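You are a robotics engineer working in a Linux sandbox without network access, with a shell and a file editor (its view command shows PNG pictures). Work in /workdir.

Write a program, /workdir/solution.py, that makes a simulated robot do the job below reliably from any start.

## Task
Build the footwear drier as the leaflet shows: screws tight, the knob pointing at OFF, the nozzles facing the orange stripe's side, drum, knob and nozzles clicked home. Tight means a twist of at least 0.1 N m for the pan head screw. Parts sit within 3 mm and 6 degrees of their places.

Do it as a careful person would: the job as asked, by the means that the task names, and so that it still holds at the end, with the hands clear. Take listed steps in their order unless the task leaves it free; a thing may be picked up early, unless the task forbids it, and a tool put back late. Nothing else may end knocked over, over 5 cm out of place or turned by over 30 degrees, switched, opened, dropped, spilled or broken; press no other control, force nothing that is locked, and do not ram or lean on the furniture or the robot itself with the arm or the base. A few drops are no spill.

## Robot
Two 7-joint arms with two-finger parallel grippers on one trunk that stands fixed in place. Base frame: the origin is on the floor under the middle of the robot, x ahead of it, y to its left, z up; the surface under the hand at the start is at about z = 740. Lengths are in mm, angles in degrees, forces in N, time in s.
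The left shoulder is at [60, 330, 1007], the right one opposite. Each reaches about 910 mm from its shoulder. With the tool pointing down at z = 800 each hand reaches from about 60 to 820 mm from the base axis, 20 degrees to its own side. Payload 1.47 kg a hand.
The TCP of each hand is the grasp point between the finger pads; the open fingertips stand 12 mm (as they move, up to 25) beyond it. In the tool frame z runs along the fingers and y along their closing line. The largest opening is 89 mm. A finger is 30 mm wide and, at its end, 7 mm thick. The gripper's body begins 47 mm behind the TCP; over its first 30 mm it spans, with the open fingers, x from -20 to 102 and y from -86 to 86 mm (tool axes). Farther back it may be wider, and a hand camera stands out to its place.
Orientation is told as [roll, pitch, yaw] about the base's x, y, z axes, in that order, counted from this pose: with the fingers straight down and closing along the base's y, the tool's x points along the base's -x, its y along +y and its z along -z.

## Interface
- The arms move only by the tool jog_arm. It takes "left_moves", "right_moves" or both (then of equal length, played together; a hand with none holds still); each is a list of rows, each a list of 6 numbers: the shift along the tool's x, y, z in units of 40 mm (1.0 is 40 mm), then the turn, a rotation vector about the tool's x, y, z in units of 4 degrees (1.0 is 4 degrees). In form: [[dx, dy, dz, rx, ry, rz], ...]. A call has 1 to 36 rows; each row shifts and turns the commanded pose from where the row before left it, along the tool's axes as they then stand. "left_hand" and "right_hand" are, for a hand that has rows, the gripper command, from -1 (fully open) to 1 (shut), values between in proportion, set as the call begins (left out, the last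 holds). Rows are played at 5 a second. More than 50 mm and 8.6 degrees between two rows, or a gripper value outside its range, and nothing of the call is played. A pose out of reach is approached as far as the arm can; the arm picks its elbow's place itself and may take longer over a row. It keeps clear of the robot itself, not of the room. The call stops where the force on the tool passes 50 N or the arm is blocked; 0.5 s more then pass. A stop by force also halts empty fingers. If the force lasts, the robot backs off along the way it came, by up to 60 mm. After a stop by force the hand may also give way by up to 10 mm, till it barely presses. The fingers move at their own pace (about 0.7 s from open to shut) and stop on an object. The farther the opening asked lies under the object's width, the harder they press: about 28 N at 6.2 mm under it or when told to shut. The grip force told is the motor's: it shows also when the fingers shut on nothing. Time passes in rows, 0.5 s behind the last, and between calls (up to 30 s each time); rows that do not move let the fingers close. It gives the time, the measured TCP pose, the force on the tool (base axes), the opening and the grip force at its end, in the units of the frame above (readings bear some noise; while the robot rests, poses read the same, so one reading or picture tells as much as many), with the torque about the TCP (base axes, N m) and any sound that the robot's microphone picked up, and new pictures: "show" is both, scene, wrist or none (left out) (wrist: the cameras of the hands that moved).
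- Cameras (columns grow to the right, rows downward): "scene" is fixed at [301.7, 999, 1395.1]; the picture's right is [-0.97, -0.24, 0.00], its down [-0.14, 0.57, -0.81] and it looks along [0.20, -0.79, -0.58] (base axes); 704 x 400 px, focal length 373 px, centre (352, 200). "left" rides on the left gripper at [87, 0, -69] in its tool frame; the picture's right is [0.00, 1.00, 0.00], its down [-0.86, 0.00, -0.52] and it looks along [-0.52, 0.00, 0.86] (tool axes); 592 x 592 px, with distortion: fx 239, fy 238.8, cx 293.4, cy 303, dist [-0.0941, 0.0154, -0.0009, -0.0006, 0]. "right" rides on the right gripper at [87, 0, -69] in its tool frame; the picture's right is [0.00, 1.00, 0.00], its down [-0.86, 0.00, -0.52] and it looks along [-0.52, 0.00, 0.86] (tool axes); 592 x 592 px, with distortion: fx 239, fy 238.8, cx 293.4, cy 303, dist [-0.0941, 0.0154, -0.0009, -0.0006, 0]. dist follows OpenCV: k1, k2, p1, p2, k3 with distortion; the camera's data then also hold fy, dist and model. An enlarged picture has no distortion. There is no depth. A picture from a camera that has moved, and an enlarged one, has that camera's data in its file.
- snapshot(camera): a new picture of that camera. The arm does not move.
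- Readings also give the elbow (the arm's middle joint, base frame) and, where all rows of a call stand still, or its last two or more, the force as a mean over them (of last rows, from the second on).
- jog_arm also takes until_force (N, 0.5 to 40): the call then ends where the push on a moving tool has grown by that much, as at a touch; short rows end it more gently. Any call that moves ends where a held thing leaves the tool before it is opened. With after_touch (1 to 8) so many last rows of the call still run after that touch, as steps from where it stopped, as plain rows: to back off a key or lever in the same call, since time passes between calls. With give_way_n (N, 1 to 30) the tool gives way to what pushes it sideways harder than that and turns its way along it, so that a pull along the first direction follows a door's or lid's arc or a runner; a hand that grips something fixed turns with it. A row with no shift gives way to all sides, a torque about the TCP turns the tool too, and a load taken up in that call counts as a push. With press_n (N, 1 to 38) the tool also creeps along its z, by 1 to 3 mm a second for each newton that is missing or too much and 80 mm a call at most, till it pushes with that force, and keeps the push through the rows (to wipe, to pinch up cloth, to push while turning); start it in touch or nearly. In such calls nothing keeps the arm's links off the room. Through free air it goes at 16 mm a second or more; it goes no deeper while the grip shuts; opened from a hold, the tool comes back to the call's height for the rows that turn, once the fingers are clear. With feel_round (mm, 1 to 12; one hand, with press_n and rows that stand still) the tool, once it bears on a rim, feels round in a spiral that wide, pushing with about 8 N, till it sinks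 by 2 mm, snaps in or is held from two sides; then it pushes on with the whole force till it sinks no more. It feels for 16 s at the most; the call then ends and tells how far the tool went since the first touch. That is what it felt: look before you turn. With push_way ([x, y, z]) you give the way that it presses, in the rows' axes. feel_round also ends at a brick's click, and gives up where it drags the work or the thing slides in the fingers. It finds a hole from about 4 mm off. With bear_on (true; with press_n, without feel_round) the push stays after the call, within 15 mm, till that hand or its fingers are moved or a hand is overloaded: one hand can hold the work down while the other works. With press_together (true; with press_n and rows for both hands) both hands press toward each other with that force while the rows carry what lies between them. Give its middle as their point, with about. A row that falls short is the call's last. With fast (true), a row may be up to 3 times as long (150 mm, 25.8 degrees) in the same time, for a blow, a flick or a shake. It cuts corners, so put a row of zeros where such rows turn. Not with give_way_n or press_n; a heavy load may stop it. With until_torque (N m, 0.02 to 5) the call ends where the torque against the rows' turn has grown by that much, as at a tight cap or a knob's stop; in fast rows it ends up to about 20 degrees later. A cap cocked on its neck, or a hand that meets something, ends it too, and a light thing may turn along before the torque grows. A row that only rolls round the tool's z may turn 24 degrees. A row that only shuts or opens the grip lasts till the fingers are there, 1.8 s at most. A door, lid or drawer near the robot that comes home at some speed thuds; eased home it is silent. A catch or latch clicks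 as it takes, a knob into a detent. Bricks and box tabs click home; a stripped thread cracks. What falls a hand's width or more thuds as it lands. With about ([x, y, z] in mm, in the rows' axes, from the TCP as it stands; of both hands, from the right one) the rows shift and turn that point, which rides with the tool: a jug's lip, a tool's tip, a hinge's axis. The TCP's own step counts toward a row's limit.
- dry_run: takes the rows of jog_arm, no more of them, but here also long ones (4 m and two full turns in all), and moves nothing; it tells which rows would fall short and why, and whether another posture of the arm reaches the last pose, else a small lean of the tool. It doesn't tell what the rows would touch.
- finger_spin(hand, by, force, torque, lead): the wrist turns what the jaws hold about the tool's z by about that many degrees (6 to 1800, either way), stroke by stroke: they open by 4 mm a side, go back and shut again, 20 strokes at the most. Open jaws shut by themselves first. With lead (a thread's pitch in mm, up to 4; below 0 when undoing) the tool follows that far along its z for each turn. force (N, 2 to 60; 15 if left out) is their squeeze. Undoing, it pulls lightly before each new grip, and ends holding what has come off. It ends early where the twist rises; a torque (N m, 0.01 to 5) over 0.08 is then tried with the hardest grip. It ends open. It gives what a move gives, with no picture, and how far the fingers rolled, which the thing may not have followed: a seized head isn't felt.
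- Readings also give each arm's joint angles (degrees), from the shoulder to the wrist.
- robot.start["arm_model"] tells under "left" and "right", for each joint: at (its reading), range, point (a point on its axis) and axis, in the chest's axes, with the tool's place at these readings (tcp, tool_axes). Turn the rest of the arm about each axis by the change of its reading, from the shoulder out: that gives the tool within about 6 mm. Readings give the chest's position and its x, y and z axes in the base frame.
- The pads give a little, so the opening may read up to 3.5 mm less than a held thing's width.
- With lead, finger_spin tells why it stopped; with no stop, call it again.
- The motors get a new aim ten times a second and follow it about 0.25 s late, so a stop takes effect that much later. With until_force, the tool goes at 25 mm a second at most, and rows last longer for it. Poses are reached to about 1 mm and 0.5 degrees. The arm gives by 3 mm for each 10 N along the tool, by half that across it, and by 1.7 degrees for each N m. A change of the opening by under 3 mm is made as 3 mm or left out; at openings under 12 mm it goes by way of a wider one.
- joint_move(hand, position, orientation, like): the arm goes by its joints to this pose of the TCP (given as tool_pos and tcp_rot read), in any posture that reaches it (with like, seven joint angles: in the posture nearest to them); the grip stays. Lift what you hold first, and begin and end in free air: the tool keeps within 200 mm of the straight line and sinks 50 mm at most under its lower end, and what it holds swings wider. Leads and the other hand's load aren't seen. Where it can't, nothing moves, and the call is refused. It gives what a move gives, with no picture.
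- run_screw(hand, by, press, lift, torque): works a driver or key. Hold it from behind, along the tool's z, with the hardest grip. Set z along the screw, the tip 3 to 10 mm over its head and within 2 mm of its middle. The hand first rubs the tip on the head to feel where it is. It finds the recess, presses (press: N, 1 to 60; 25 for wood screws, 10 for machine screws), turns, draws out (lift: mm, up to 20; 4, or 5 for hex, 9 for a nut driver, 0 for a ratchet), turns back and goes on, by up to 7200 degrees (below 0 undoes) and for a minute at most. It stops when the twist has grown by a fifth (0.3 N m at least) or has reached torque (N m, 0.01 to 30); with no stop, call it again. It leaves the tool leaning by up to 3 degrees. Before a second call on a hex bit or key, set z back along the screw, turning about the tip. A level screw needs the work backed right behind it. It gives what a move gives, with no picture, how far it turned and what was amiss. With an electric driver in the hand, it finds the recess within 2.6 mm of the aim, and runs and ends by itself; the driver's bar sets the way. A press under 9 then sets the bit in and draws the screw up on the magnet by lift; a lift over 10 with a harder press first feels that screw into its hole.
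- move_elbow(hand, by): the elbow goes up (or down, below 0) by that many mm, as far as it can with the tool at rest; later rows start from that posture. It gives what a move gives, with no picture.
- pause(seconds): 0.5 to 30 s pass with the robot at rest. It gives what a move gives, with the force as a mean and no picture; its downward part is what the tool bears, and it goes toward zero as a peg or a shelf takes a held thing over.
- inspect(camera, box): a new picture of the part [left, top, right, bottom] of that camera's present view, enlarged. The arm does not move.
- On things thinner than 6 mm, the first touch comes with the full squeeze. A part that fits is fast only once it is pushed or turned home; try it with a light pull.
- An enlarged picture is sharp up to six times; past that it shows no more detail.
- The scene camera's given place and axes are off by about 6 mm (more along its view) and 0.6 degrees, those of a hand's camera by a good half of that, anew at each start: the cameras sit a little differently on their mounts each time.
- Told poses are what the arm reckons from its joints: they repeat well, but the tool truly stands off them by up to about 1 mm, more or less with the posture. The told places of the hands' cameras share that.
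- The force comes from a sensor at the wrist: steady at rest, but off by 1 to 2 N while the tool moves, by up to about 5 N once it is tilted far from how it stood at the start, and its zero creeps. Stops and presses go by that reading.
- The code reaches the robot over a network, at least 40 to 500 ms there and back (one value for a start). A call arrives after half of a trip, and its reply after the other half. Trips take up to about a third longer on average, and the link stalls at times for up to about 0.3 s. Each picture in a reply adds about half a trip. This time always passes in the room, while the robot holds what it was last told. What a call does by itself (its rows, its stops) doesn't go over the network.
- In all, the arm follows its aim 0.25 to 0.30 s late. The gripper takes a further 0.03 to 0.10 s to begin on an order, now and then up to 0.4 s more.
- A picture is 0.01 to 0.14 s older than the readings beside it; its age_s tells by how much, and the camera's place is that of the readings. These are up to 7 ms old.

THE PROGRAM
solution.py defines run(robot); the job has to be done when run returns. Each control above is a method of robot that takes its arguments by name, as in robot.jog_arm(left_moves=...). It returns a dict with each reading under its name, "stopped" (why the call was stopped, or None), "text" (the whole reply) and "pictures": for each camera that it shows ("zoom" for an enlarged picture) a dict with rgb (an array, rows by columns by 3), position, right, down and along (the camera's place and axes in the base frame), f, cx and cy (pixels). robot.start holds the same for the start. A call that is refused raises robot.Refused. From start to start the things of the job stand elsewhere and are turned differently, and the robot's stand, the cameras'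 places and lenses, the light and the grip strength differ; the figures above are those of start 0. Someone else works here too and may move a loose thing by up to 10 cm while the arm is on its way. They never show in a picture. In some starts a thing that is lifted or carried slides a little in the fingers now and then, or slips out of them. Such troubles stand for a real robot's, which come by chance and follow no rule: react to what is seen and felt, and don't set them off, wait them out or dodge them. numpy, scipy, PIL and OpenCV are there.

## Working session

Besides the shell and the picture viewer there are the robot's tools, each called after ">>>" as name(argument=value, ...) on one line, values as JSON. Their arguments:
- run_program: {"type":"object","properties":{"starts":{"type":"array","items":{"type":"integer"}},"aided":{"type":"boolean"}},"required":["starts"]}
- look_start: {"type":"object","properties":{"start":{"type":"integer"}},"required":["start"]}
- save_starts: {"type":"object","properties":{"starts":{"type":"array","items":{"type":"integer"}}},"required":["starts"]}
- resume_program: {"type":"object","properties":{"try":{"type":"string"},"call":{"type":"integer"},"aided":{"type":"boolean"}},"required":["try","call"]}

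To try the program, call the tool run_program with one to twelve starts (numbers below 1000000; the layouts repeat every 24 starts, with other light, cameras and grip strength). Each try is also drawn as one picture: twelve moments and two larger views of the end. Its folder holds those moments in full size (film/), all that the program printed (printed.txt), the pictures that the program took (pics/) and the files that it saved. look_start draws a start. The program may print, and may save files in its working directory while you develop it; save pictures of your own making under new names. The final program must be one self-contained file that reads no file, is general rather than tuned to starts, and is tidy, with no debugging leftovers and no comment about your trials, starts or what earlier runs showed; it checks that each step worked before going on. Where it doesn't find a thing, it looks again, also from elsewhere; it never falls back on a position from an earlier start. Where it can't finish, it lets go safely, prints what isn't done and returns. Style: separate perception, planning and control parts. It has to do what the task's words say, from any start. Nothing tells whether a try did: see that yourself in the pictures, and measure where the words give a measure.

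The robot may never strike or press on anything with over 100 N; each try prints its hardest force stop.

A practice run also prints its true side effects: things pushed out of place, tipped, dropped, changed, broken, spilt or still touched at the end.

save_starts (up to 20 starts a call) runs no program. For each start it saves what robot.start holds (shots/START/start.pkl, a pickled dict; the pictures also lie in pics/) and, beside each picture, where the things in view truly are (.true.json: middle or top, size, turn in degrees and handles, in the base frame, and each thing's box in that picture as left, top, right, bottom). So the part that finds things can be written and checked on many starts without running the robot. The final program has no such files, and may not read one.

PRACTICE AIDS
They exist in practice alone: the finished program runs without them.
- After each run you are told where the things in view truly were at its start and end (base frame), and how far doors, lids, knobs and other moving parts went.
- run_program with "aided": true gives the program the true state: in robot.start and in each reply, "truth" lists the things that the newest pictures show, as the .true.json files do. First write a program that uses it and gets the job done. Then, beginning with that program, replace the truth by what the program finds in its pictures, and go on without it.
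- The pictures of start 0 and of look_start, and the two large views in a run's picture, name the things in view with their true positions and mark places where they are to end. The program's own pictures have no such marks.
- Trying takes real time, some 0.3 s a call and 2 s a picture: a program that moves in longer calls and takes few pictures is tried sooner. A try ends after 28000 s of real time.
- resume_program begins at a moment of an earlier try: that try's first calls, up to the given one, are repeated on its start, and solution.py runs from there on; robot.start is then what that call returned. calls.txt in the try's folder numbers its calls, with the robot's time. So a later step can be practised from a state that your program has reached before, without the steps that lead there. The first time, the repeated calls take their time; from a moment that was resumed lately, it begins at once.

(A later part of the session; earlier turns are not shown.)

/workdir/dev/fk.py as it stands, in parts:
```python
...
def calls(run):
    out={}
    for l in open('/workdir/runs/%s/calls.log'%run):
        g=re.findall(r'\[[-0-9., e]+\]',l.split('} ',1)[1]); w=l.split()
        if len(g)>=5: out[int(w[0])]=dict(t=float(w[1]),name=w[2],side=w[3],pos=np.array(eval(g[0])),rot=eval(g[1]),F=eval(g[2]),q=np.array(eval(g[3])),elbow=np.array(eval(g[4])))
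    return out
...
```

>>> run_program(starts=[222,233,234,235,236,237,238,239,240,241,242,243])

```text
start 222: the program ran to its end; ended at 2189 s after 997 calls; force stops 1, the hardest at 50 N; side effects: none; picture: runs/048_start222/film.png
truly, at the start (base frame, mm): drier case middle [670.0, 190.0, 769.0], turned 93.0 degrees; blower motor middle [469.0, 291.0, 755.0], turned 53.0 degrees; clockwork timer middle [518.0, 116.0, 771.0], turned -117.0 degrees; air filter middle [565.0, 15.0, 760.0], turned 21.0 degrees; heater block middle [468.0, 4.0, 760.0], turned -163.0 degrees; heater block middle [579.0, -53.0, 760.0], turned 152.0 degrees; socket plate middle [737.0, 492.0, 755.0], turned -93.0 degrees; scent pod middle [506.0, 676.0, 752.0], turned 158.0 degrees; long pipe middle [785.0, -192.0, 830.0], turned -85.0 degrees; long pipe middle [780.0, -129.0, 830.0], turned -85.0 degrees; short pipe middle [826.0, 112.0, 790.0], turned -6.0 degrees; short pipe middle [462.0, -110.0, 790.0], turned 130.0 degrees; blower drum middle [479.0, 218.0, 748.0], turned -165.0 degrees; pan head screw middle [541.0, 466.0, 744.0], turned 59.0 degrees; pan head screw middle [585.0, 338.0, 744.0], turned 119.0 degrees; timer knob middle [493.0, 359.0, 748.0], turned -150.0 degrees
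truly, at the end (base frame, mm): drier case middle [535.0, 189.0, 769.0], turned 93.0 degrees; socket plate middle [535.0, 189.0, 807.0], turned 93.0 degrees; scent pod middle [490.0, 188.0, 810.0], turned 117.0 degrees; long pipe middle [482.0, 257.0, 878.0], turned -46.0 degrees; short pipe middle [589.0, 122.0, 848.0], turned -47.0 degrees; short pipe middle [581.0, 262.0, 848.0], turned 162.0 degrees; pan head screw middle [530.0, 285.0, 792.0], turned 66.0 degrees; timer knob middle [583.0, 192.0, 808.0], turned 93.0 degrees; air nozzle middle [491.0, 257.0, 968.0], turned 93.0 degrees; air nozzle middle [591.0, 262.0, 908.0], turned 94.0 degrees; air nozzle middle [598.0, 122.0, 908.0], turned 93.0 degrees; air nozzle middle [499.0, 117.0, 968.0], turned 93.0 degrees; cross screwdriver middle [562.0, 585.0, 854.0], turned -85.0 degrees; tool stand middle [532.0, 558.0, 782.0], turned -96.0 degrees
Trying again to put the plate on, as the plate is not in its seat.
The footwear drier is built.

start 233: the program ran to its end; ended at 2450 s after 1137 calls; force stops 2, the hardest at 54 N; side effects: none; picture: runs/048_start233/film.png
truly, at the start (base frame, mm): drier case middle [630.0, 109.0, 769.0], turned -85.0 degrees; blower motor middle [368.0, 202.0, 755.0], turned 83.0 degrees; clockwork timer middle [513.0, 266.0, 771.0], turned 81.0 degrees; air filter middle [406.0, -87.0, 760.0], turned -20.0 degrees; heater block middle [428.0, 11.0, 760.0], turned 24.0 degrees; heater block middle [428.0, -135.0, 760.0], turned 92.0 degrees; socket plate middle [652.0, 403.0, 755.0], turned -86.0 degrees; scent pod middle [477.0, 171.0, 752.0], turned -4.0 degrees; long pipe middle [664.0, -292.0, 830.0], turned -94.0 degrees; long pipe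 middle [668.0, -228.0, 830.0], turned -94.0 degrees; short pipe middle [591.0, -314.0, 790.0], turned -21.0 degrees; short pipe middle [497.0, 107.0, 790.0], turned -42.0 degrees; blower drum middle [382.0, 97.0, 748.0], turned -11.0 degrees; pan head screw middle [494.0, 543.0, 744.0], turned 165.0 degrees; pan head screw middle [341.0, 511.0, 756.0], turned 74.0 degrees; timer knob middle [385.0, 370.0, 748.0], turned -148.0 degrees
truly, at the end (base frame, mm): drier case middle [554.0, 107.0, 769.0], turned -85.0 degrees; socket plate middle [554.0, 107.0, 807.0], turned -85.0 degrees; scent pod middle [599.0, 112.0, 810.0], turned -11.0 degrees; long pipe middle [610.0, 42.0, 878.0], turned -63.0 degrees; long pipe middle [598.0, 181.0, 878.0], turned -18.0 degrees; short pipe middle [511.0, 33.0, 848.0], turned 58.0 degrees; short pipe middle [498.0, 172.0, 848.0], turned -89.0 degrees; pan head screw middle [546.0, 203.0, 792.0], turned -139.0 degrees; pan head screw middle [563.0, 12.0, 792.0], turned 40.0 degrees; timer knob middle [506.0, 102.0, 808.0], turned -84.0 degrees; air nozzle middle [501.0, 32.0, 908.0], turned -84.0 degrees; air nozzle middle [488.0, 171.0, 908.0], turned -84.0 degrees; air nozzle middle [601.0, 41.0, 968.0], turned -83.0 degrees; air nozzle middle [588.0, 181.0, 968.0], turned -85.0 degrees; cross screwdriver middle [422.0, 493.0, 854.0], turned -107.0 degrees; tool stand middle [394.0, 464.0, 782.0], turned -95.0 degrees
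Trying again to click the drum on the motor, as the hand met something on its way down to the drum.
Trying again to put the screws in their holes, as the screw sits badly in the fingers.
Trying again to tighten the screws, as the screw and the screwdriver's tip are not both seen.
Trying again to tighten the screws, as the left arm fell 332 mm short (stopped in row 10 (left hand): the force on the tool passed its limit at 54 N (the readings are from after the stop); the commanded pose is now the measured one).
The footwear drier is built.

start 234: the program ran to its end; ended at 8848 s after 5611 calls; force stops 0; side effects: bd screw1 on the floor; picture: runs/048_start234/film.png
truly, at the start (base frame, mm): drier case middle [626.0, 160.0, 769.0], turned -91.0 degrees; blower motor middle [629.0, 319.0, 755.0], turned 142.0 degrees; clockwork timer middle [534.0, 321.0, 771.0], turned 88.0 degrees; air filter middle [444.0, 40.0, 760.0], turned -26.0 degrees; heater block middle [456.0, -57.0, 760.0], turned -46.0 degrees; heater block middle [633.0, -81.0, 760.0], turned 153.0 degrees; socket plate middle [636.0, 535.0, 755.0], turned 88.0 degrees; scent pod middle [759.0, 252.0, 752.0], turned -52.0 degrees; long pipe middle [821.0, -196.0, 830.0], turned -95.0 degrees; long pipe middle [827.0, -132.0, 830.0], turned -95.0 degrees; short pipe middle [513.0, -288.0, 790.0], turned -27.0 degrees; short pipe middle [750.0, 39.0, 790.0], turned 144.0 degrees; blower drum middle [429.0, 251.0, 748.0], turned -27.0 degrees; pan head screw middle [523.0, 600.0, 744.0], turned -11.0 degrees; pan head screw middle [421.0, 541.0, 756.0], turned -180.0 degrees; timer knob middle [412.0, 376.0, 748.0], turned -29.0 degrees
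truly, at the end (base frame, mm): drier case middle [550.0, 175.0, 769.0], turned -121.0 degrees; clockwork timer middle [509.0, 200.0, 779.0], turned 59.0 degrees; socket plate middle [550.0, 175.0, 807.0], turned -121.0 degrees; scent pod middle [759.0, 252.0, 752.0], turned -52.0 degrees; long pipe middle [821.0, -196.0, 830.0], turned -95.0 degrees; long pipe middle [827.0, -132.0, 830.0], turned -95.0 degrees; short pipe middle [513.0, -288.0, 790.0], turned -27.0 degrees; short pipe middle [750.0, 39.0, 790.0], turned 144.0 degrees; pan head screw middle [600.0, 257.0, 798.0], turned 177.0 degrees; timer knob middle [412.0, 376.0, 748.0], turned -29.0 degrees; air nozzle middle [658.0, -3.0, 755.0], turned 168.0 degrees; air nozzle middle [549.0, -106.0, 755.0], turned 142.0 degrees; air nozzle middle [552.0, -214.0, 755.0], turned 26.0 degrees; air nozzle middle [695.0, -268.0, 755.0], turned 124.0 degrees; cross screwdriver middle [469.0, 533.0, 854.0], turned -91.0 degrees; tool stand middle [449.0, 497.0, 782.0], turned -77.0 degrees
Trying again to put the screws in their holes, as the screw slipped out of the fingers.
Trying again to put the screws in their holes, as the screw slipped out of the fingers.
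Trying again to find the parts, as the screw cannot be found.
Trying again to find the parts, as the screw cannot be found.
Trying again to find the parts, as the screw cannot be found.
Trying again to find the parts, as the screw cannot be found.
Trying again to find the parts, as the screw cannot be found.
Trying again to find the parts, as the screw cannot be found.
Trying again to find the parts, as the screw cannot be found.
Trying again to find the parts, as the screw cannot be found.
Trying again to find the parts, as the screw cannot be found.
Stopped, as the screw cannot be found. Not done: find the parts; put the screws in their holes; tighten the screws; put the scent pod in; click the knob on, pointing at OFF; put the pipes in; click the nozzles on, facing the stripe; check the drier.

start 235: the program ran to its end; ended at 3043 s after 1417 calls; force stops 0; side effects: none; picture: runs/048_start235/film.png
truly, at the start (base frame, mm): drier case middle [603.0, 172.0, 769.0], turned 85.0 degrees; blower motor middle [340.0, 272.0, 755.0], turned 102.0 degrees; clockwork timer middle [409.0, -48.0, 771.0], turned 22.0 degrees; air filter middle [446.0, 75.0, 760.0], turned -32.0 degrees; heater block middle [445.0, -136.0, 760.0], turned -119.0 degrees; heater block middle [364.0, -183.0, 760.0], turned 144.0 degrees; socket plate middle [609.0, 451.0, 755.0], turned -88.0 degrees; scent pod middle [380.0, 339.0, 752.0], turned 66.0 degrees; long pipe middle [681.0, -235.0, 830.0], turned -89.0 degrees; long pipe middle [680.0, -171.0, 830.0], turned -89.0 degrees; short pipe middle [847.0, -82.0, 790.0], turned 98.0 degrees; short pipe middle [528.0, -219.0, 790.0], turned -12.0 degrees; blower drum middle [424.0, 147.0, 748.0], turned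 178.0 degrees; pan head screw middle [456.0, 510.0, 756.0], turned -11.0 degrees; pan head screw middle [410.0, 249.0, 744.0], turned 50.0 degrees; timer knob middle [467.0, 264.0, 748.0], turned 48.0 degrees
truly, at the end (base frame, mm): drier case middle [586.0, 188.0, 769.0], turned 85.0 degrees; socket plate middle [586.0, 188.0, 807.0], turned 85.0 degrees; scent pod middle [541.0, 193.0, 810.0], turned 10.0 degrees; long pipe middle [543.0, 263.0, 878.0], turned -15.0 degrees; long pipe middle [530.0, 123.0, 878.0], turned -27.0 degrees; short pipe middle [629.0, 114.0, 848.0], turned 131.0 degrees; short pipe middle [642.0, 254.0, 848.0], turned -14.0 degrees; pan head screw middle [594.0, 283.0, 792.0], turned 23.0 degrees; pan head screw middle [577.0, 92.0, 792.0], turned -108.0 degrees; timer knob middle [633.0, 184.0, 808.0], turned 84.0 degrees; air nozzle middle [639.0, 113.0, 908.0], turned 84.0 degrees; air nozzle middle [552.0, 262.0, 968.0], turned 85.0 degrees; air nozzle middle [652.0, 253.0, 908.0], turned 85.0 degrees; air nozzle middle [540.0, 122.0, 968.0], turned 85.0 degrees; cross screwdriver middle [472.0, 574.0, 854.0], turned 61.0 degrees; tool stand middle [439.0, 541.0, 782.0], turned -99.0 degrees
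Trying again to put the motor in its ring, as the fingers shut to 0 mm on the motor.
Trying again to tighten the screws, as the screwdriver slipped out of the fingers.
Trying again to tighten the screws, as the screwdriver does not go into its seat.
Trying again to tighten the screws, as the screwdriver does not go into its seat.
Trying again to tighten the screws, as the screwdriver does not go into its seat.
Trying again to tighten the screws, as the screwdriver does not go into its seat.
Trying again to click the nozzles on, facing the stripe, as the nozzle slipped out of the fingers.
Trying again to click the nozzles on, facing the stripe, as the nozzle slipped out of the fingers.
Trying again to click the nozzles on, facing the stripe, as the nozzle slipped out of the fingers.
The footwear drier is built.

start 236: the program ran to its end; ended at 2170 s after 910 calls; force stops 2, the hardest at 50 N; side effects: none; picture: runs/048_start236/film.png
truly, at the start (base frame, mm): drier case middle [691.0, 199.0, 769.0], turned 176.0 degrees; blower motor middle [564.0, 57.0, 755.0], turned 37.0 degrees; clockwork timer middle [482.0, -233.0, 771.0], turned 111.0 degrees; air filter middle [583.0, -29.0, 760.0], turned 5.0 degrees; heater block middle [493.0, -98.0, 760.0], turned -2.0 degrees; heater block middle [591.0, -86.0, 760.0], turned -171.0 degrees; socket plate middle [709.0, 490.0, 755.0], turned -105.0 degrees; scent pod middle [484.0, 102.0, 752.0], turned -63.0 degrees; long pipe middle [827.0, -142.0, 830.0], turned -78.0 degrees; long pipe middle [813.0, -80.0, 830.0], turned -78.0 degrees; short pipe middle [571.0, -305.0, 790.0], turned -59.0 degrees; short pipe middle [771.0, -247.0, 790.0], turned -163.0 degrees; blower drum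 middle [500.0, 263.0, 748.0], turned -91.0 degrees; pan head screw middle [494.0, 592.0, 744.0], turned -146.0 degrees; pan head screw middle [488.0, 363.0, 744.0], turned -108.0 degrees; timer knob middle [532.0, 365.0, 748.0], turned 162.0 degrees
truly, at the end (base frame, mm): drier case middle [540.0, 230.0, 769.0], turned 176.0 degrees; socket plate middle [540.0, 230.0, 807.0], turned 176.0 degrees; scent pod middle [537.0, 186.0, 810.0], turned -9.0 degrees; long pipe middle [467.0, 185.0, 878.0], turned -8.0 degrees; long pipe middle [607.0, 175.0, 878.0], turned -17.0 degrees; short pipe middle [474.0, 285.0, 848.0], turned -118.0 degrees; short pipe middle [613.0, 275.0, 848.0], turned -102.0 degrees; pan head screw middle [445.0, 236.0, 792.0], turned -154.0 degrees; pan head screw middle [636.0, 224.0, 792.0], turned -16.0 degrees; timer knob middle [543.0, 279.0, 808.0], turned 177.0 degrees; air nozzle middle [474.0, 294.0, 908.0], turned 176.0 degrees; air nozzle middle [614.0, 285.0, 908.0], turned 176.0 degrees; air nozzle middle [468.0, 194.0, 968.0], turned 177.0 degrees; air nozzle middle [607.0, 185.0, 968.0], turned 176.0 degrees; cross screwdriver middle [546.0, 523.0, 854.0], turned -91.0 degrees; tool stand middle [517.0, 494.0, 782.0], turned -94.0 degrees
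Trying again to put the filter and the timer in, as the left arm fell 1 mm short (stopped in row 2 (left hand): the held thing left the tool; the commanded pose is now the measured one).
The footwear drier is built.

start 237: the program ran to its end; ended at 2924 s after 1150 calls; force stops 1, the hardest at 50 N; side effects: none; picture: runs/048_start237/film.png
truly, at the start (base frame, mm): drier case middle [640.0, 186.0, 769.0], turned 100.0 degrees; blower motor middle [590.0, 346.0, 755.0], turned 83.0 degrees; clockwork timer middle [518.0, -244.0, 771.0], turned 146.0 degrees; air filter middle [449.0, 27.0, 760.0], turned -25.0 degrees; heater block middle [619.0, -103.0, 760.0], turned -162.0 degrees; heater block middle [463.0, -106.0, 760.0], turned -34.0 degrees; socket plate middle [657.0, 512.0, 755.0], turned 63.0 degrees; scent pod middle [447.0, 315.0, 752.0], turned 178.0 degrees; long pipe middle [710.0, -226.0, 830.0], turned -90.0 degrees; long pipe middle [710.0, -162.0, 830.0], turned -90.0 degrees; short pipe middle [908.0, -208.0, 790.0], turned 149.0 degrees; short pipe middle [815.0, -150.0, 790.0], turned 81.0 degrees; blower drum middle [473.0, 138.0, 748.0], turned -52.0 degrees; pan head screw middle [474.0, 611.0, 744.0], turned 159.0 degrees; pan head screw middle [485.0, 380.0, 744.0], turned -72.0 degrees; timer knob middle [415.0, 216.0, 748.0], turned 125.0 degrees
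truly, at the end (base frame, mm): drier case middle [566.0, 185.0, 769.0], turned 85.0 degrees; socket plate middle [566.0, 185.0, 807.0], turned 85.0 degrees; scent pod middle [520.0, 190.0, 810.0], turned 38.0 degrees; long pipe middle [522.0, 259.0, 878.0], turned -20.0 degrees; long pipe middle [509.0, 120.0, 878.0], turned -69.0 degrees; short pipe middle [622.0, 251.0, 848.0], turned -156.0 degrees; short pipe middle [609.0, 110.0, 848.0], turned 131.0 degrees; pan head screw middle [575.0, 280.0, 792.0], turned -33.0 degrees; pan head screw middle [557.0, 89.0, 792.0], turned 11.0 degrees; timer knob middle [613.0, 181.0, 808.0], turned 84.0 degrees; air nozzle middle [632.0, 250.0, 909.0], turned 85.0 degrees; air nozzle middle [619.0, 109.0, 908.0], turned 84.0 degrees; air nozzle middle [532.0, 258.0, 968.0], turned 85.0 degrees; air nozzle middle [519.0, 119.0, 968.0], turned 85.0 degrees; cross screwdriver middle [499.0, 531.0, 854.0], turned -90.0 degrees; tool stand middle [469.0, 503.0, 782.0], turned -91.0 degrees
Trying again to put the screws in their holes, as the screw slipped out of the fingers.
Trying again to click the nozzles on, facing the stripe, as the nozzle slipped out of the fingers.
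Trying again to click the nozzles on, facing the stripe, as the nozzle slipped out of the fingers.
The footwear drier is built.

start 238: the program ran to its end; ended at 2272 s after 1049 calls; force stops 1, the hardest at 50 N; side effects: none; picture: runs/048_start238/film.png
truly, at the start (base frame, mm): drier case middle [617.0, 153.0, 769.0], turned -104.0 degrees; blower motor middle [432.0, 329.0, 755.0], turned -133.0 degrees; clockwork timer middle [361.0, 178.0, 771.0], turned -89.0 degrees; air filter middle [427.0, 3.0, 760.0], turned 15.0 degrees; heater block middle [421.0, -169.0, 760.0], turned 68.0 degrees; heater block middle [403.0, 68.0, 760.0], turned -61.0 degrees; socket plate middle [653.0, 443.0, 755.0], turned -83.0 degrees; scent pod middle [366.0, 331.0, 752.0], turned -33.0 degrees; long pipe middle [665.0, -226.0, 830.0], turned -90.0 degrees; long pipe middle [665.0, -162.0, 830.0], turned -90.0 degrees; short pipe middle [343.0, 28.0, 790.0], turned 73.0 degrees; short pipe middle [771.0, -67.0, 790.0], turned 49.0 degrees; blower drum middle [453.0, 143.0, 748.0], turned -83.0 degrees; pan head screw middle [362.0, 420.0, 744.0], turned 166.0 degrees; pan head screw middle [410.0, 454.0, 744.0], turned 159.0 degrees; timer knob middle [389.0, 250.0, 748.0], turned 128.0 degrees
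truly, at the end (base frame, mm): drier case middle [596.0, 159.0, 769.0], turned -102.0 degrees; socket plate middle [597.0, 159.0, 807.0], turned -102.0 degrees; scent pod middle [640.0, 150.0, 810.0], turned -92.0 degrees; long pipe middle [631.0, 80.0, 878.0], turned -102.0 degrees; long pipe middle [660.0, 217.0, 878.0], turned -5.0 degrees; short pipe middle [563.0, 238.0, 848.0], turned -177.0 degrees; short pipe middle [533.0, 101.0, 848.0], turned 46.0 degrees; pan head screw middle [576.0, 65.0, 792.0], turned -106.0 degrees; timer knob middle [549.0, 170.0, 808.0], turned -102.0 degrees; air nozzle middle [553.0, 240.0, 908.0], turned -102.0 degrees; air nozzle middle [621.0, 82.0, 968.0], turned -102.0 degrees; air nozzle middle [524.0, 103.0, 908.0], turned -101.0 degrees; air nozzle middle [651.0, 219.0, 968.0], turned -102.0 degrees; cross screwdriver middle [460.0, 591.0, 854.0], turned -70.0 degrees; tool stand middle [433.0, 559.0, 782.0], turned -85.0 degrees
Trying again to click the drum on the motor, as the fingers shut to 0 mm on the drum.
Trying again to put the screws in their holes, as the screw slipped out of the fingers.
Trying again to tighten the screws, as the screw and the screwdriver's tip are not both seen.
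The footwear drier is built.

start 239: the program ran to its end; ended at 2540 s after 1034 calls; force stops 0; side effects: none; picture: runs/048_start239/film.png
truly, at the start (base frame, mm): drier case middle [630.0, 150.0, 769.0], turned -90.0 degrees; blower motor middle [762.0, 215.0, 755.0], turned -139.0 degrees; clockwork timer middle [441.0, -94.0, 771.0], turned -76.0 degrees; air filter middle [528.0, 13.0, 760.0], turned 8.0 degrees; heater block middle [808.0, -146.0, 760.0], turned -72.0 degrees; heater block middle [397.0, 78.0, 760.0], turned -89.0 degrees; socket plate middle [689.0, 442.0, 755.0], turned 75.0 degrees; scent pod middle [544.0, 406.0, 752.0], turned -155.0 degrees; long pipe middle [701.0, -216.0, 830.0], turned -89.0 degrees; long pipe middle [700.0, -152.0, 830.0], turned -89.0 degrees; short pipe middle [474.0, -186.0, 790.0], turned -8.0 degrees; short pipe middle [765.0, 28.0, 790.0], turned 163.0 degrees; blower drum middle [489.0, 87.0, 748.0], turned 4.0 degrees; pan head screw middle [497.0, 408.0, 744.0], turned -104.0 degrees; pan head screw middle [460.0, 256.0, 744.0], turned 3.0 degrees; timer knob middle [509.0, 256.0, 748.0], turned 165.0 degrees
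truly, at the end (base frame, mm): drier case middle [569.0, 193.0, 769.0], turned -105.0 degrees; socket plate middle [569.0, 193.0, 807.0], turned -105.0 degrees; scent pod middle [612.0, 181.0, 810.0], turned -175.0 degrees; long pipe middle [636.0, 247.0, 878.0], turned -13.0 degrees; long pipe middle [599.0, 112.0, 878.0], turned -88.0 degrees; short pipe middle [503.0, 138.0, 848.0], turned 39.0 degrees; short pipe middle [540.0, 273.0, 848.0], turned -128.0 degrees; pan head screw middle [594.0, 286.0, 792.0], turned 47.0 degrees; timer knob middle [522.0, 206.0, 808.0], turned -105.0 degrees; air nozzle middle [626.0, 250.0, 968.0], turned -104.0 degrees; air nozzle middle [590.0, 114.0, 968.0], turned -104.0 degrees; air nozzle middle [493.0, 141.0, 908.0], turned -105.0 degrees; air nozzle middle [530.0, 276.0, 908.0], turned -105.0 degrees; cross screwdriver middle [528.0, 557.0, 854.0], turned -88.0 degrees; tool stand middle [497.0, 533.0, 782.0], turned -101.0 degrees
Trying again to put the filter and the timer in, as the filter sits badly in the fingers.
The footwear drier is built.

start 240: the program ran to its end; ended at 6297 s after 2538 calls; force stops 0; side effects: none; picture: runs/048_start240/film.png
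truly, at the start (base frame, mm): drier case middle [693.0, 137.0, 769.0], turned 93.0 degrees; blower motor middle [554.0, 74.0, 755.0], turned -84.0 degrees; clockwork timer middle [407.0, 290.0, 771.0], turned 99.0 degrees; air filter middle [451.0, 46.0, 760.0], turned -29.0 degrees; heater block middle [532.0, 156.0, 760.0], turned 17.0 degrees; heater block middle [416.0, -130.0, 760.0], turned -77.0 degrees; socket plate middle [650.0, 458.0, 755.0], turned 179.0 degrees; scent pod middle [502.0, 382.0, 752.0], turned -112.0 degrees; long pipe middle [722.0, -224.0, 830.0], turned -88.0 degrees; long pipe middle [720.0, -160.0, 830.0], turned -88.0 degrees; short pipe middle [700.0, -347.0, 790.0], turned 9.0 degrees; short pipe middle [480.0, 195.0, 790.0], turned 31.0 degrees; blower drum middle [403.0, 202.0, 748.0], turned -160.0 degrees; pan head screw middle [512.0, 646.0, 744.0], turned 103.0 degrees; pan head screw middle [464.0, 589.0, 744.0], turned -103.0 degrees; timer knob middle [565.0, 260.0, 748.0], turned 122.0 degrees
truly, at the end (base frame, mm): drier case middle [545.0, 225.0, 769.0], turned 92.0 degrees; blower motor middle [524.0, 264.0, 768.0], turned 160.0 degrees; air filter middle [451.0, 46.0, 760.0], turned -29.0 degrees; heater block middle [650.0, 669.0, 751.0], turned -142.0 degrees; heater block middle [416.0, -130.0, 760.0], turned -77.0 degrees; socket plate middle [650.0, 458.0, 755.0], turned 179.0 degrees; scent pod middle [502.0, 382.0, 752.0], turned -112.0 degrees; long pipe middle [722.0, -224.0, 830.0], turned -88.0 degrees; long pipe middle [720.0, -160.0, 830.0], turned -88.0 degrees; short pipe middle [700.0, -347.0, 790.0], turned 9.0 degrees; short pipe middle [475.0, -117.0, 790.0], turned 50.0 degrees; pan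 head screw middle [512.0, 646.0, 744.0], turned 103.0 degrees; pan head screw middle [464.0, 589.0, 744.0], turned -103.0 degrees; timer knob middle [458.0, 734.0, 748.0], turned 180.0 degrees; air nozzle middle [529.0, -44.0, 755.0], turned 73.0 degrees; air nozzle middle [634.0, -59.0, 764.0], turned -37.0 degrees
Trying again to set the case within reach, as the heater slipped out of the fingers.
Trying again to set the case within reach, as the short pipe slipped out of the fingers.
Trying again to put the motor in its ring, as the motor slipped out of the fingers.
Trying again to find the parts, as the motor cannot be found.
Trying again to find the parts, as the motor cannot be found.
Trying again to find the parts, as the motor cannot be found.
Trying again to find the parts, as the motor cannot be found.
Trying again to find the parts, as the motor cannot be found.
Trying again to find the parts, as the motor cannot be found.
Trying again to find the parts, as the motor cannot be found.
Trying again to find the parts, as the motor cannot be found.
Trying again to find the parts, as the motor cannot be found.
Stopped, as the motor cannot be found. Not done: find the parts; put the motor in its ring; click the drum on the motor; put the heaters in; put the filter and the timer in; put the plate on; put the screws in their holes; tighten the screws; put the screwdriver back; put the scent pod in; click the knob on, pointing at OFF; put the pipes in; click the nozzles on, facing the stripe; check the drier.

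start 241: the program ran to its end; ended at 2473 s after 1124 calls; force stops 0; side effects: none; picture: runs/048_start241/film.png
truly, at the start (base frame, mm): drier case middle [683.0, 215.0, 769.0], turned -92.0 degrees; blower motor middle [402.0, 159.0, 755.0], turned 94.0 degrees; clockwork timer middle [508.0, -41.0, 771.0], turned -86.0 degrees; air filter middle [494.0, 50.0, 760.0], turned 27.0 degrees; heater block middle [479.0, 148.0, 760.0], turned 119.0 degrees; heater block middle [551.0, -221.0, 760.0], turned 20.0 degrees; socket plate middle [718.0, 459.0, 755.0], turned -88.0 degrees; scent pod middle [435.0, 402.0, 752.0], turned -179.0 degrees; long pipe middle [706.0, -187.0, 830.0], turned -90.0 degrees; long pipe middle [706.0, -123.0, 830.0], turned -90.0 degrees; short pipe middle [785.0, -42.0, 790.0], turned 153.0 degrees; short pipe middle [708.0, 71.0, 783.0], turned -170.0 degrees; blower drum middle [482.0, 225.0, 748.0], turned 28.0 degrees; pan head screw middle [446.0, 477.0, 744.0], turned 166.0 degrees; pan head screw middle [492.0, 552.0, 756.0], turned 65.0 degrees; timer knob middle [522.0, 382.0, 748.0], turned -12.0 degrees
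truly, at the end (base frame, mm): drier case middle [547.0, 228.0, 769.0], turned -92.0 degrees; socket plate middle [547.0, 228.0, 807.0], turned -92.0 degrees; scent pod middle [591.0, 227.0, 810.0], turned 158.0 degrees; long pipe middle [595.0, 157.0, 878.0], turned -43.0 degrees; long pipe middle [599.0, 297.0, 878.0], turned -101.0 degrees; short pipe middle [499.0, 300.0, 848.0], turned -174.0 degrees; short pipe middle [495.0, 160.0, 848.0], turned -74.0 degrees; pan head screw middle [551.0, 324.0, 792.0], turned 7.0 degrees; pan head screw middle [543.0, 132.0, 792.0], turned -145.0 degrees; timer knob middle [498.0, 230.0, 808.0], turned -93.0 degrees; air nozzle middle [490.0, 300.0, 908.0], turned -93.0 degrees; air nozzle middle [485.0, 160.0, 908.0], turned -92.0 degrees; air nozzle middle [585.0, 157.0, 968.0], turned -91.0 degrees; air nozzle middle [590.0, 297.0, 968.0], turned -92.0 degrees; cross screwdriver middle [492.0, 626.0, 854.0], turned -69.0 degrees; tool stand middle [470.0, 592.0, 782.0], turned -79.0 degrees
Trying again to tighten the screws, as the screw does not get tight.
Trying again to put the pipes in, as the short pipe slipped out of the fingers.
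Trying again to click the nozzles on, facing the stripe, as the left arm fell 41 mm short (stopped in row 8 (left hand): the held thing left the tool; the commanded pose is now the measured one).
The footwear drier is built.

start 242: the program ran to its end; ended at 3282 s after 1377 calls; force stops 2, the hardest at 166 N; side effects: none; picture: runs/048_start242/film.png
truly, at the start (base frame, mm): drier case middle [641.0, 339.0, 769.0], turned 105.0 degrees; blower motor middle [441.0, 350.0, 755.0], turned 57.0 degrees; clockwork timer middle [555.0, 552.0, 771.0], turned -161.0 degrees; air filter middle [537.0, 166.0, 760.0], turned 6.0 degrees; heater block middle [468.0, 18.0, 760.0], turned -88.0 degrees; heater block middle [505.0, 72.0, 760.0], turned -31.0 degrees; socket plate middle [688.0, 599.0, 755.0], turned 90.0 degrees; scent pod middle [510.0, 756.0, 752.0], turned 61.0 degrees; long pipe middle [673.0, -132.0, 830.0], turned -87.0 degrees; long pipe middle [670.0, -68.0, 830.0], turned -87.0 degrees; short pipe middle [810.0, 32.0, 790.0], turned -131.0 degrees; short pipe middle [568.0, 113.0, 790.0], turned -23.0 degrees; blower drum middle [469.0, 238.0, 748.0], turned 52.0 degrees; pan head screw middle [574.0, 720.0, 744.0], turned -44.0 degrees; pan head screw middle [505.0, 521.0, 744.0], turned -85.0 degrees; timer knob middle [417.0, 501.0, 748.0], turned -33.0 degrees
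truly, at the end (base frame, mm): drier case middle [598.0, 339.0, 769.0], turned 106.0 degrees; socket plate middle [598.0, 339.0, 807.0], turned 107.0 degrees; scent pod middle [554.0, 327.0, 810.0], turned 25.0 degrees; long pipe middle [530.0, 392.0, 878.0], turned 100.0 degrees; long pipe middle [570.0, 258.0, 878.0], turned -30.0 degrees; short pipe middle [626.0, 421.0, 848.0], turned -167.0 degrees; short pipe middle [666.0, 287.0, 848.0], turned 6.0 degrees; pan head screw middle [571.0, 431.0, 792.0], turned 32.0 degrees; pan head screw middle [625.0, 247.0, 792.0], turned -46.0 degrees; timer knob middle [643.0, 352.0, 808.0], turned 107.0 degrees; air nozzle middle [580.0, 261.0, 968.0], turned 106.0 degrees; air nozzle middle [635.0, 424.0, 908.0], turned 107.0 degrees; air nozzle middle [675.0, 290.0, 908.0], turned 107.0 degrees; air nozzle middle [539.0, 395.0, 968.0], turned 107.0 degrees; cross screwdriver middle [484.0, 638.0, 854.0], turned -115.0 degrees; tool stand middle [454.0, 614.0, 782.0], turned -99.0 degrees
Trying again to put the screws in their holes, as the screw slipped out of the fingers.
Trying again to put the screws in their holes, as the screw is not in its seat.
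Trying again to tighten the screws, as the screw and the screwdriver's tip are not both seen.
Trying again to tighten the screws, as the screwdriver slipped out of the fingers.
Trying again to tighten the screws, as the screwdriver slipped out of the fingers.
Trying again to put the pipes in, as the long pipe slipped out of the fingers.
Trying again to put the pipes in, as the long pipe sits badly in the fingers.
The footwear drier is built.

start 243: the program ran to its end; ended at 2718 s after 1095 calls; force stops 1, the hardest at 50 N; side effects: none; picture: runs/048_start243/film.png
truly, at the start (base frame, mm): drier case middle [642.0, 128.0, 769.0], turned -94.0 degrees; blower motor middle [435.0, 377.0, 755.0], turned 168.0 degrees; clockwork timer middle [443.0, 114.0, 771.0], turned 91.0 degrees; air filter middle [459.0, 63.0, 760.0], turned -17.0 degrees; heater block middle [827.0, -94.0, 760.0], turned 42.0 degrees; heater block middle [519.0, -70.0, 760.0], turned -153.0 degrees; socket plate middle [704.0, 426.0, 755.0], turned 89.0 degrees; scent pod middle [383.0, 488.0, 752.0], turned 59.0 degrees; long pipe middle [715.0, -241.0, 830.0], turned -91.0 degrees; long pipe middle [716.0, -177.0, 830.0], turned -91.0 degrees; short pipe middle [724.0, -318.0, 790.0], turned -92.0 degrees; short pipe middle [706.0, 276.0, 790.0], turned 173.0 degrees; blower drum middle [494.0, 225.0, 748.0], turned 106.0 degrees; pan head screw middle [455.0, 645.0, 744.0], turned -49.0 degrees; pan head screw middle [513.0, 481.0, 756.0], turned 88.0 degrees; timer knob middle [429.0, 295.0, 748.0], turned -165.0 degrees
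truly, at the end (base frame, mm): drier case middle [594.0, 158.0, 769.0], turned -109.0 degrees; socket plate middle [595.0, 158.0, 807.0], turned -109.0 degrees; scent pod middle [636.0, 144.0, 810.0], turned 48.0 degrees; long pipe middle [619.0, 75.0, 878.0], turned -59.0 degrees; long pipe middle [665.0, 207.0, 878.0], turned -18.0 degrees; short pipe middle [525.0, 108.0, 848.0], turned -47.0 degrees; short pipe middle [570.0, 240.0, 848.0], turned -75.0 degrees; pan head screw middle [626.0, 249.0, 792.0], turned 22.0 degrees; timer knob middle [549.0, 175.0, 808.0], turned -109.0 degrees; air nozzle middle [515.0, 111.0, 908.0], turned -110.0 degrees; air nozzle middle [561.0, 243.0, 908.0], turned -109.0 degrees; air nozzle middle [610.0, 79.0, 968.0], turned -110.0 degrees; air nozzle middle [656.0, 211.0, 968.0], turned -109.0 degrees; cross screwdriver middle [499.0, 546.0, 854.0], turned -95.0 degrees; tool stand middle [477.0, 512.0, 782.0], turned -81.0 degrees
Trying again to set the case within reach, as the timer slipped out of the fingers.
Trying again to put the screws in their holes, as the screw slipped out of the fingers.
Trying again to tighten the screws, as the screwdriver slipped out of the fingers.
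Trying again to click the nozzles on, facing the stripe, as the nozzle slipped out of the fingers.
The footwear drier is built.
```

```bash
cd /workdir; cat runs/048_start242/printed.txt; python3 - runs/048_start242 <<'E'
import sys,re
L=[l.split() for l in open(sys.argv[1]+'/calls.txt')]
s=''.join({'jog_arm':'j','inspect':'i','snapshot':'S','pause':'p','move_elbow':'e','joint_move':'J','run_screw':'R'}.get(l[3],'?') for l in L)
for i in range(0,len(s),100): print(i+1,L[i][1],s[i:i+100])
E
grep -v "s [a-z_]*$" runs/048_start242/calls.txt | head; ls runs/048_start242/film
```

```text
Trying again to put the screws in their holes, as the screw slipped out of the fingers.
Trying again to put the screws in their holes, as the screw is not in its seat.
Trying again to tighten the screws, as the screw and the screwdriver's tip are not both seen.
Trying again to tighten the screws, as the screwdriver slipped out of the fingers.
Trying again to tighten the screws, as the screwdriver slipped out of the fingers.
Trying again to put the pipes in, as the long pipe slipped out of the fingers.
Trying again to put the pipes in, as the long pipe sits badly in the fingers.
The footwear drier is built.
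1 4.6 jjjjjepSjpSjpSjjpSjpSjpSjjepSjpSjpSjpSjpSijpSijpSijjpSijjjjpSijpSijpSijjpSijjpSijpSijpSijpSijjejpSij
101 256.0 jjpSijjpSijjjjjjjjjjjjjjjjpSijpSijpSijjjjjjpSijjjjjjjpSijjpSijjjjjjpSijjjjjjjpSijjjjjjjjpSijjjpSijjj
201 444.2 jjjpSijjjjjjjpSijpSijjjjjjjpSijjjjjjjpSijepSijjjjjjjpSijjjjjjjjpSijjpSijjjjjjjpSijjjjjjjpSijjpSiiiii
301 624.9 ijepSijjjjjjpSjjjjjjjpSijpSijjjjjjjpjpSiijjpSijjpSijjjjjpSijjjjjjjepSijjjjjjjjejpSijjjjjjpSijjjjpSij
401 822.5 jjjjjjjpSijjjjjjjpSijpSijpSijpSiiiijpSijpSijpSijpSijpSijjpSijjpSijjjjjjpSjjjjjjjpSijjjpSijjjjjjpSipp
501 1021.7 SijpSijjjjjjjjjjjjjpSijpSiiiijpSijpSijpSijpSijjpSiijpSijpSijpSiiiiiiiiiiiiiijpSjpSjpSjpSjepSjjjpSjjj
601 1225.2 jpSjpSjpSjpSjepSijjjjpSijjjjjjjpSijjjjjjjjepSijjjjjjjjjjjpSijjjjjjpSijjjpSijjjjjjjjpSijjRRRRjjjjpSip
701 1585.9 pSijjpSijjjjjjjjpSijpSijjjjjpjpSiiiijpSijepSijpSijjjjpjpSiiiijpSijpSijpSijjjjjjjpSijjjjjjjjpSijpSijj
801 1773.9 jjjpSijjRRjjpSippSijpSijjjjjjjjpSijpSijjjjjpSijjRjjpSijpSijjRjjpSippSijpSijjjjjjjjjpSijjjpSijjjjjjjp
901 2151.3 SijjjjjjjpSijpSijjjjjpSijjjjjjjpSijjjjjjjjjpSijpSijjjjjjpjjpSiiiiiijjpSiijjpSijjpSijpSijpSijjjjjjpSi
1001 2337.7 jjjjjjjpSijjpSijjjjjjpSippSijjjjjjjpSiiiiiiijjpSiijjpSijpSijjpSijjjjjjjjjjpSijjjjjjjjpSijjejpSijjjjj
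1101 2532.8 jpSijjjjjjjpSijjjejJjjjpSijjjjjjjpSijjjjjjjjpSijjjpSijpSijjjjjjepSijjjjjjjjjjjjjjjjpSijjjpSijjjjjjep
1201 2801.9 SijjjjjjjjejpSijjjjjejpSijjjjjjjjjjjjjjjjpSijjepSijjjjjjpSijjjjjjjjjjjjjjjpSijjjjjjjjjejpSijjpSijjjj
1301 3104.1 jpSijjjjjjjejpSijjjjjpSijjjjjjjjjjjjjjjjpSijjjpSiijjpSiiiiiiiiiijjpSijjpSijje
00_0s.png
01_51s.png
02_133s.png
03_284s.png
04_451s.png
05_693s.png
06_960s.png
07_1189s.png
08_1518s.png
09_2157s.png
10_2673s.png
11_3282s.png
```

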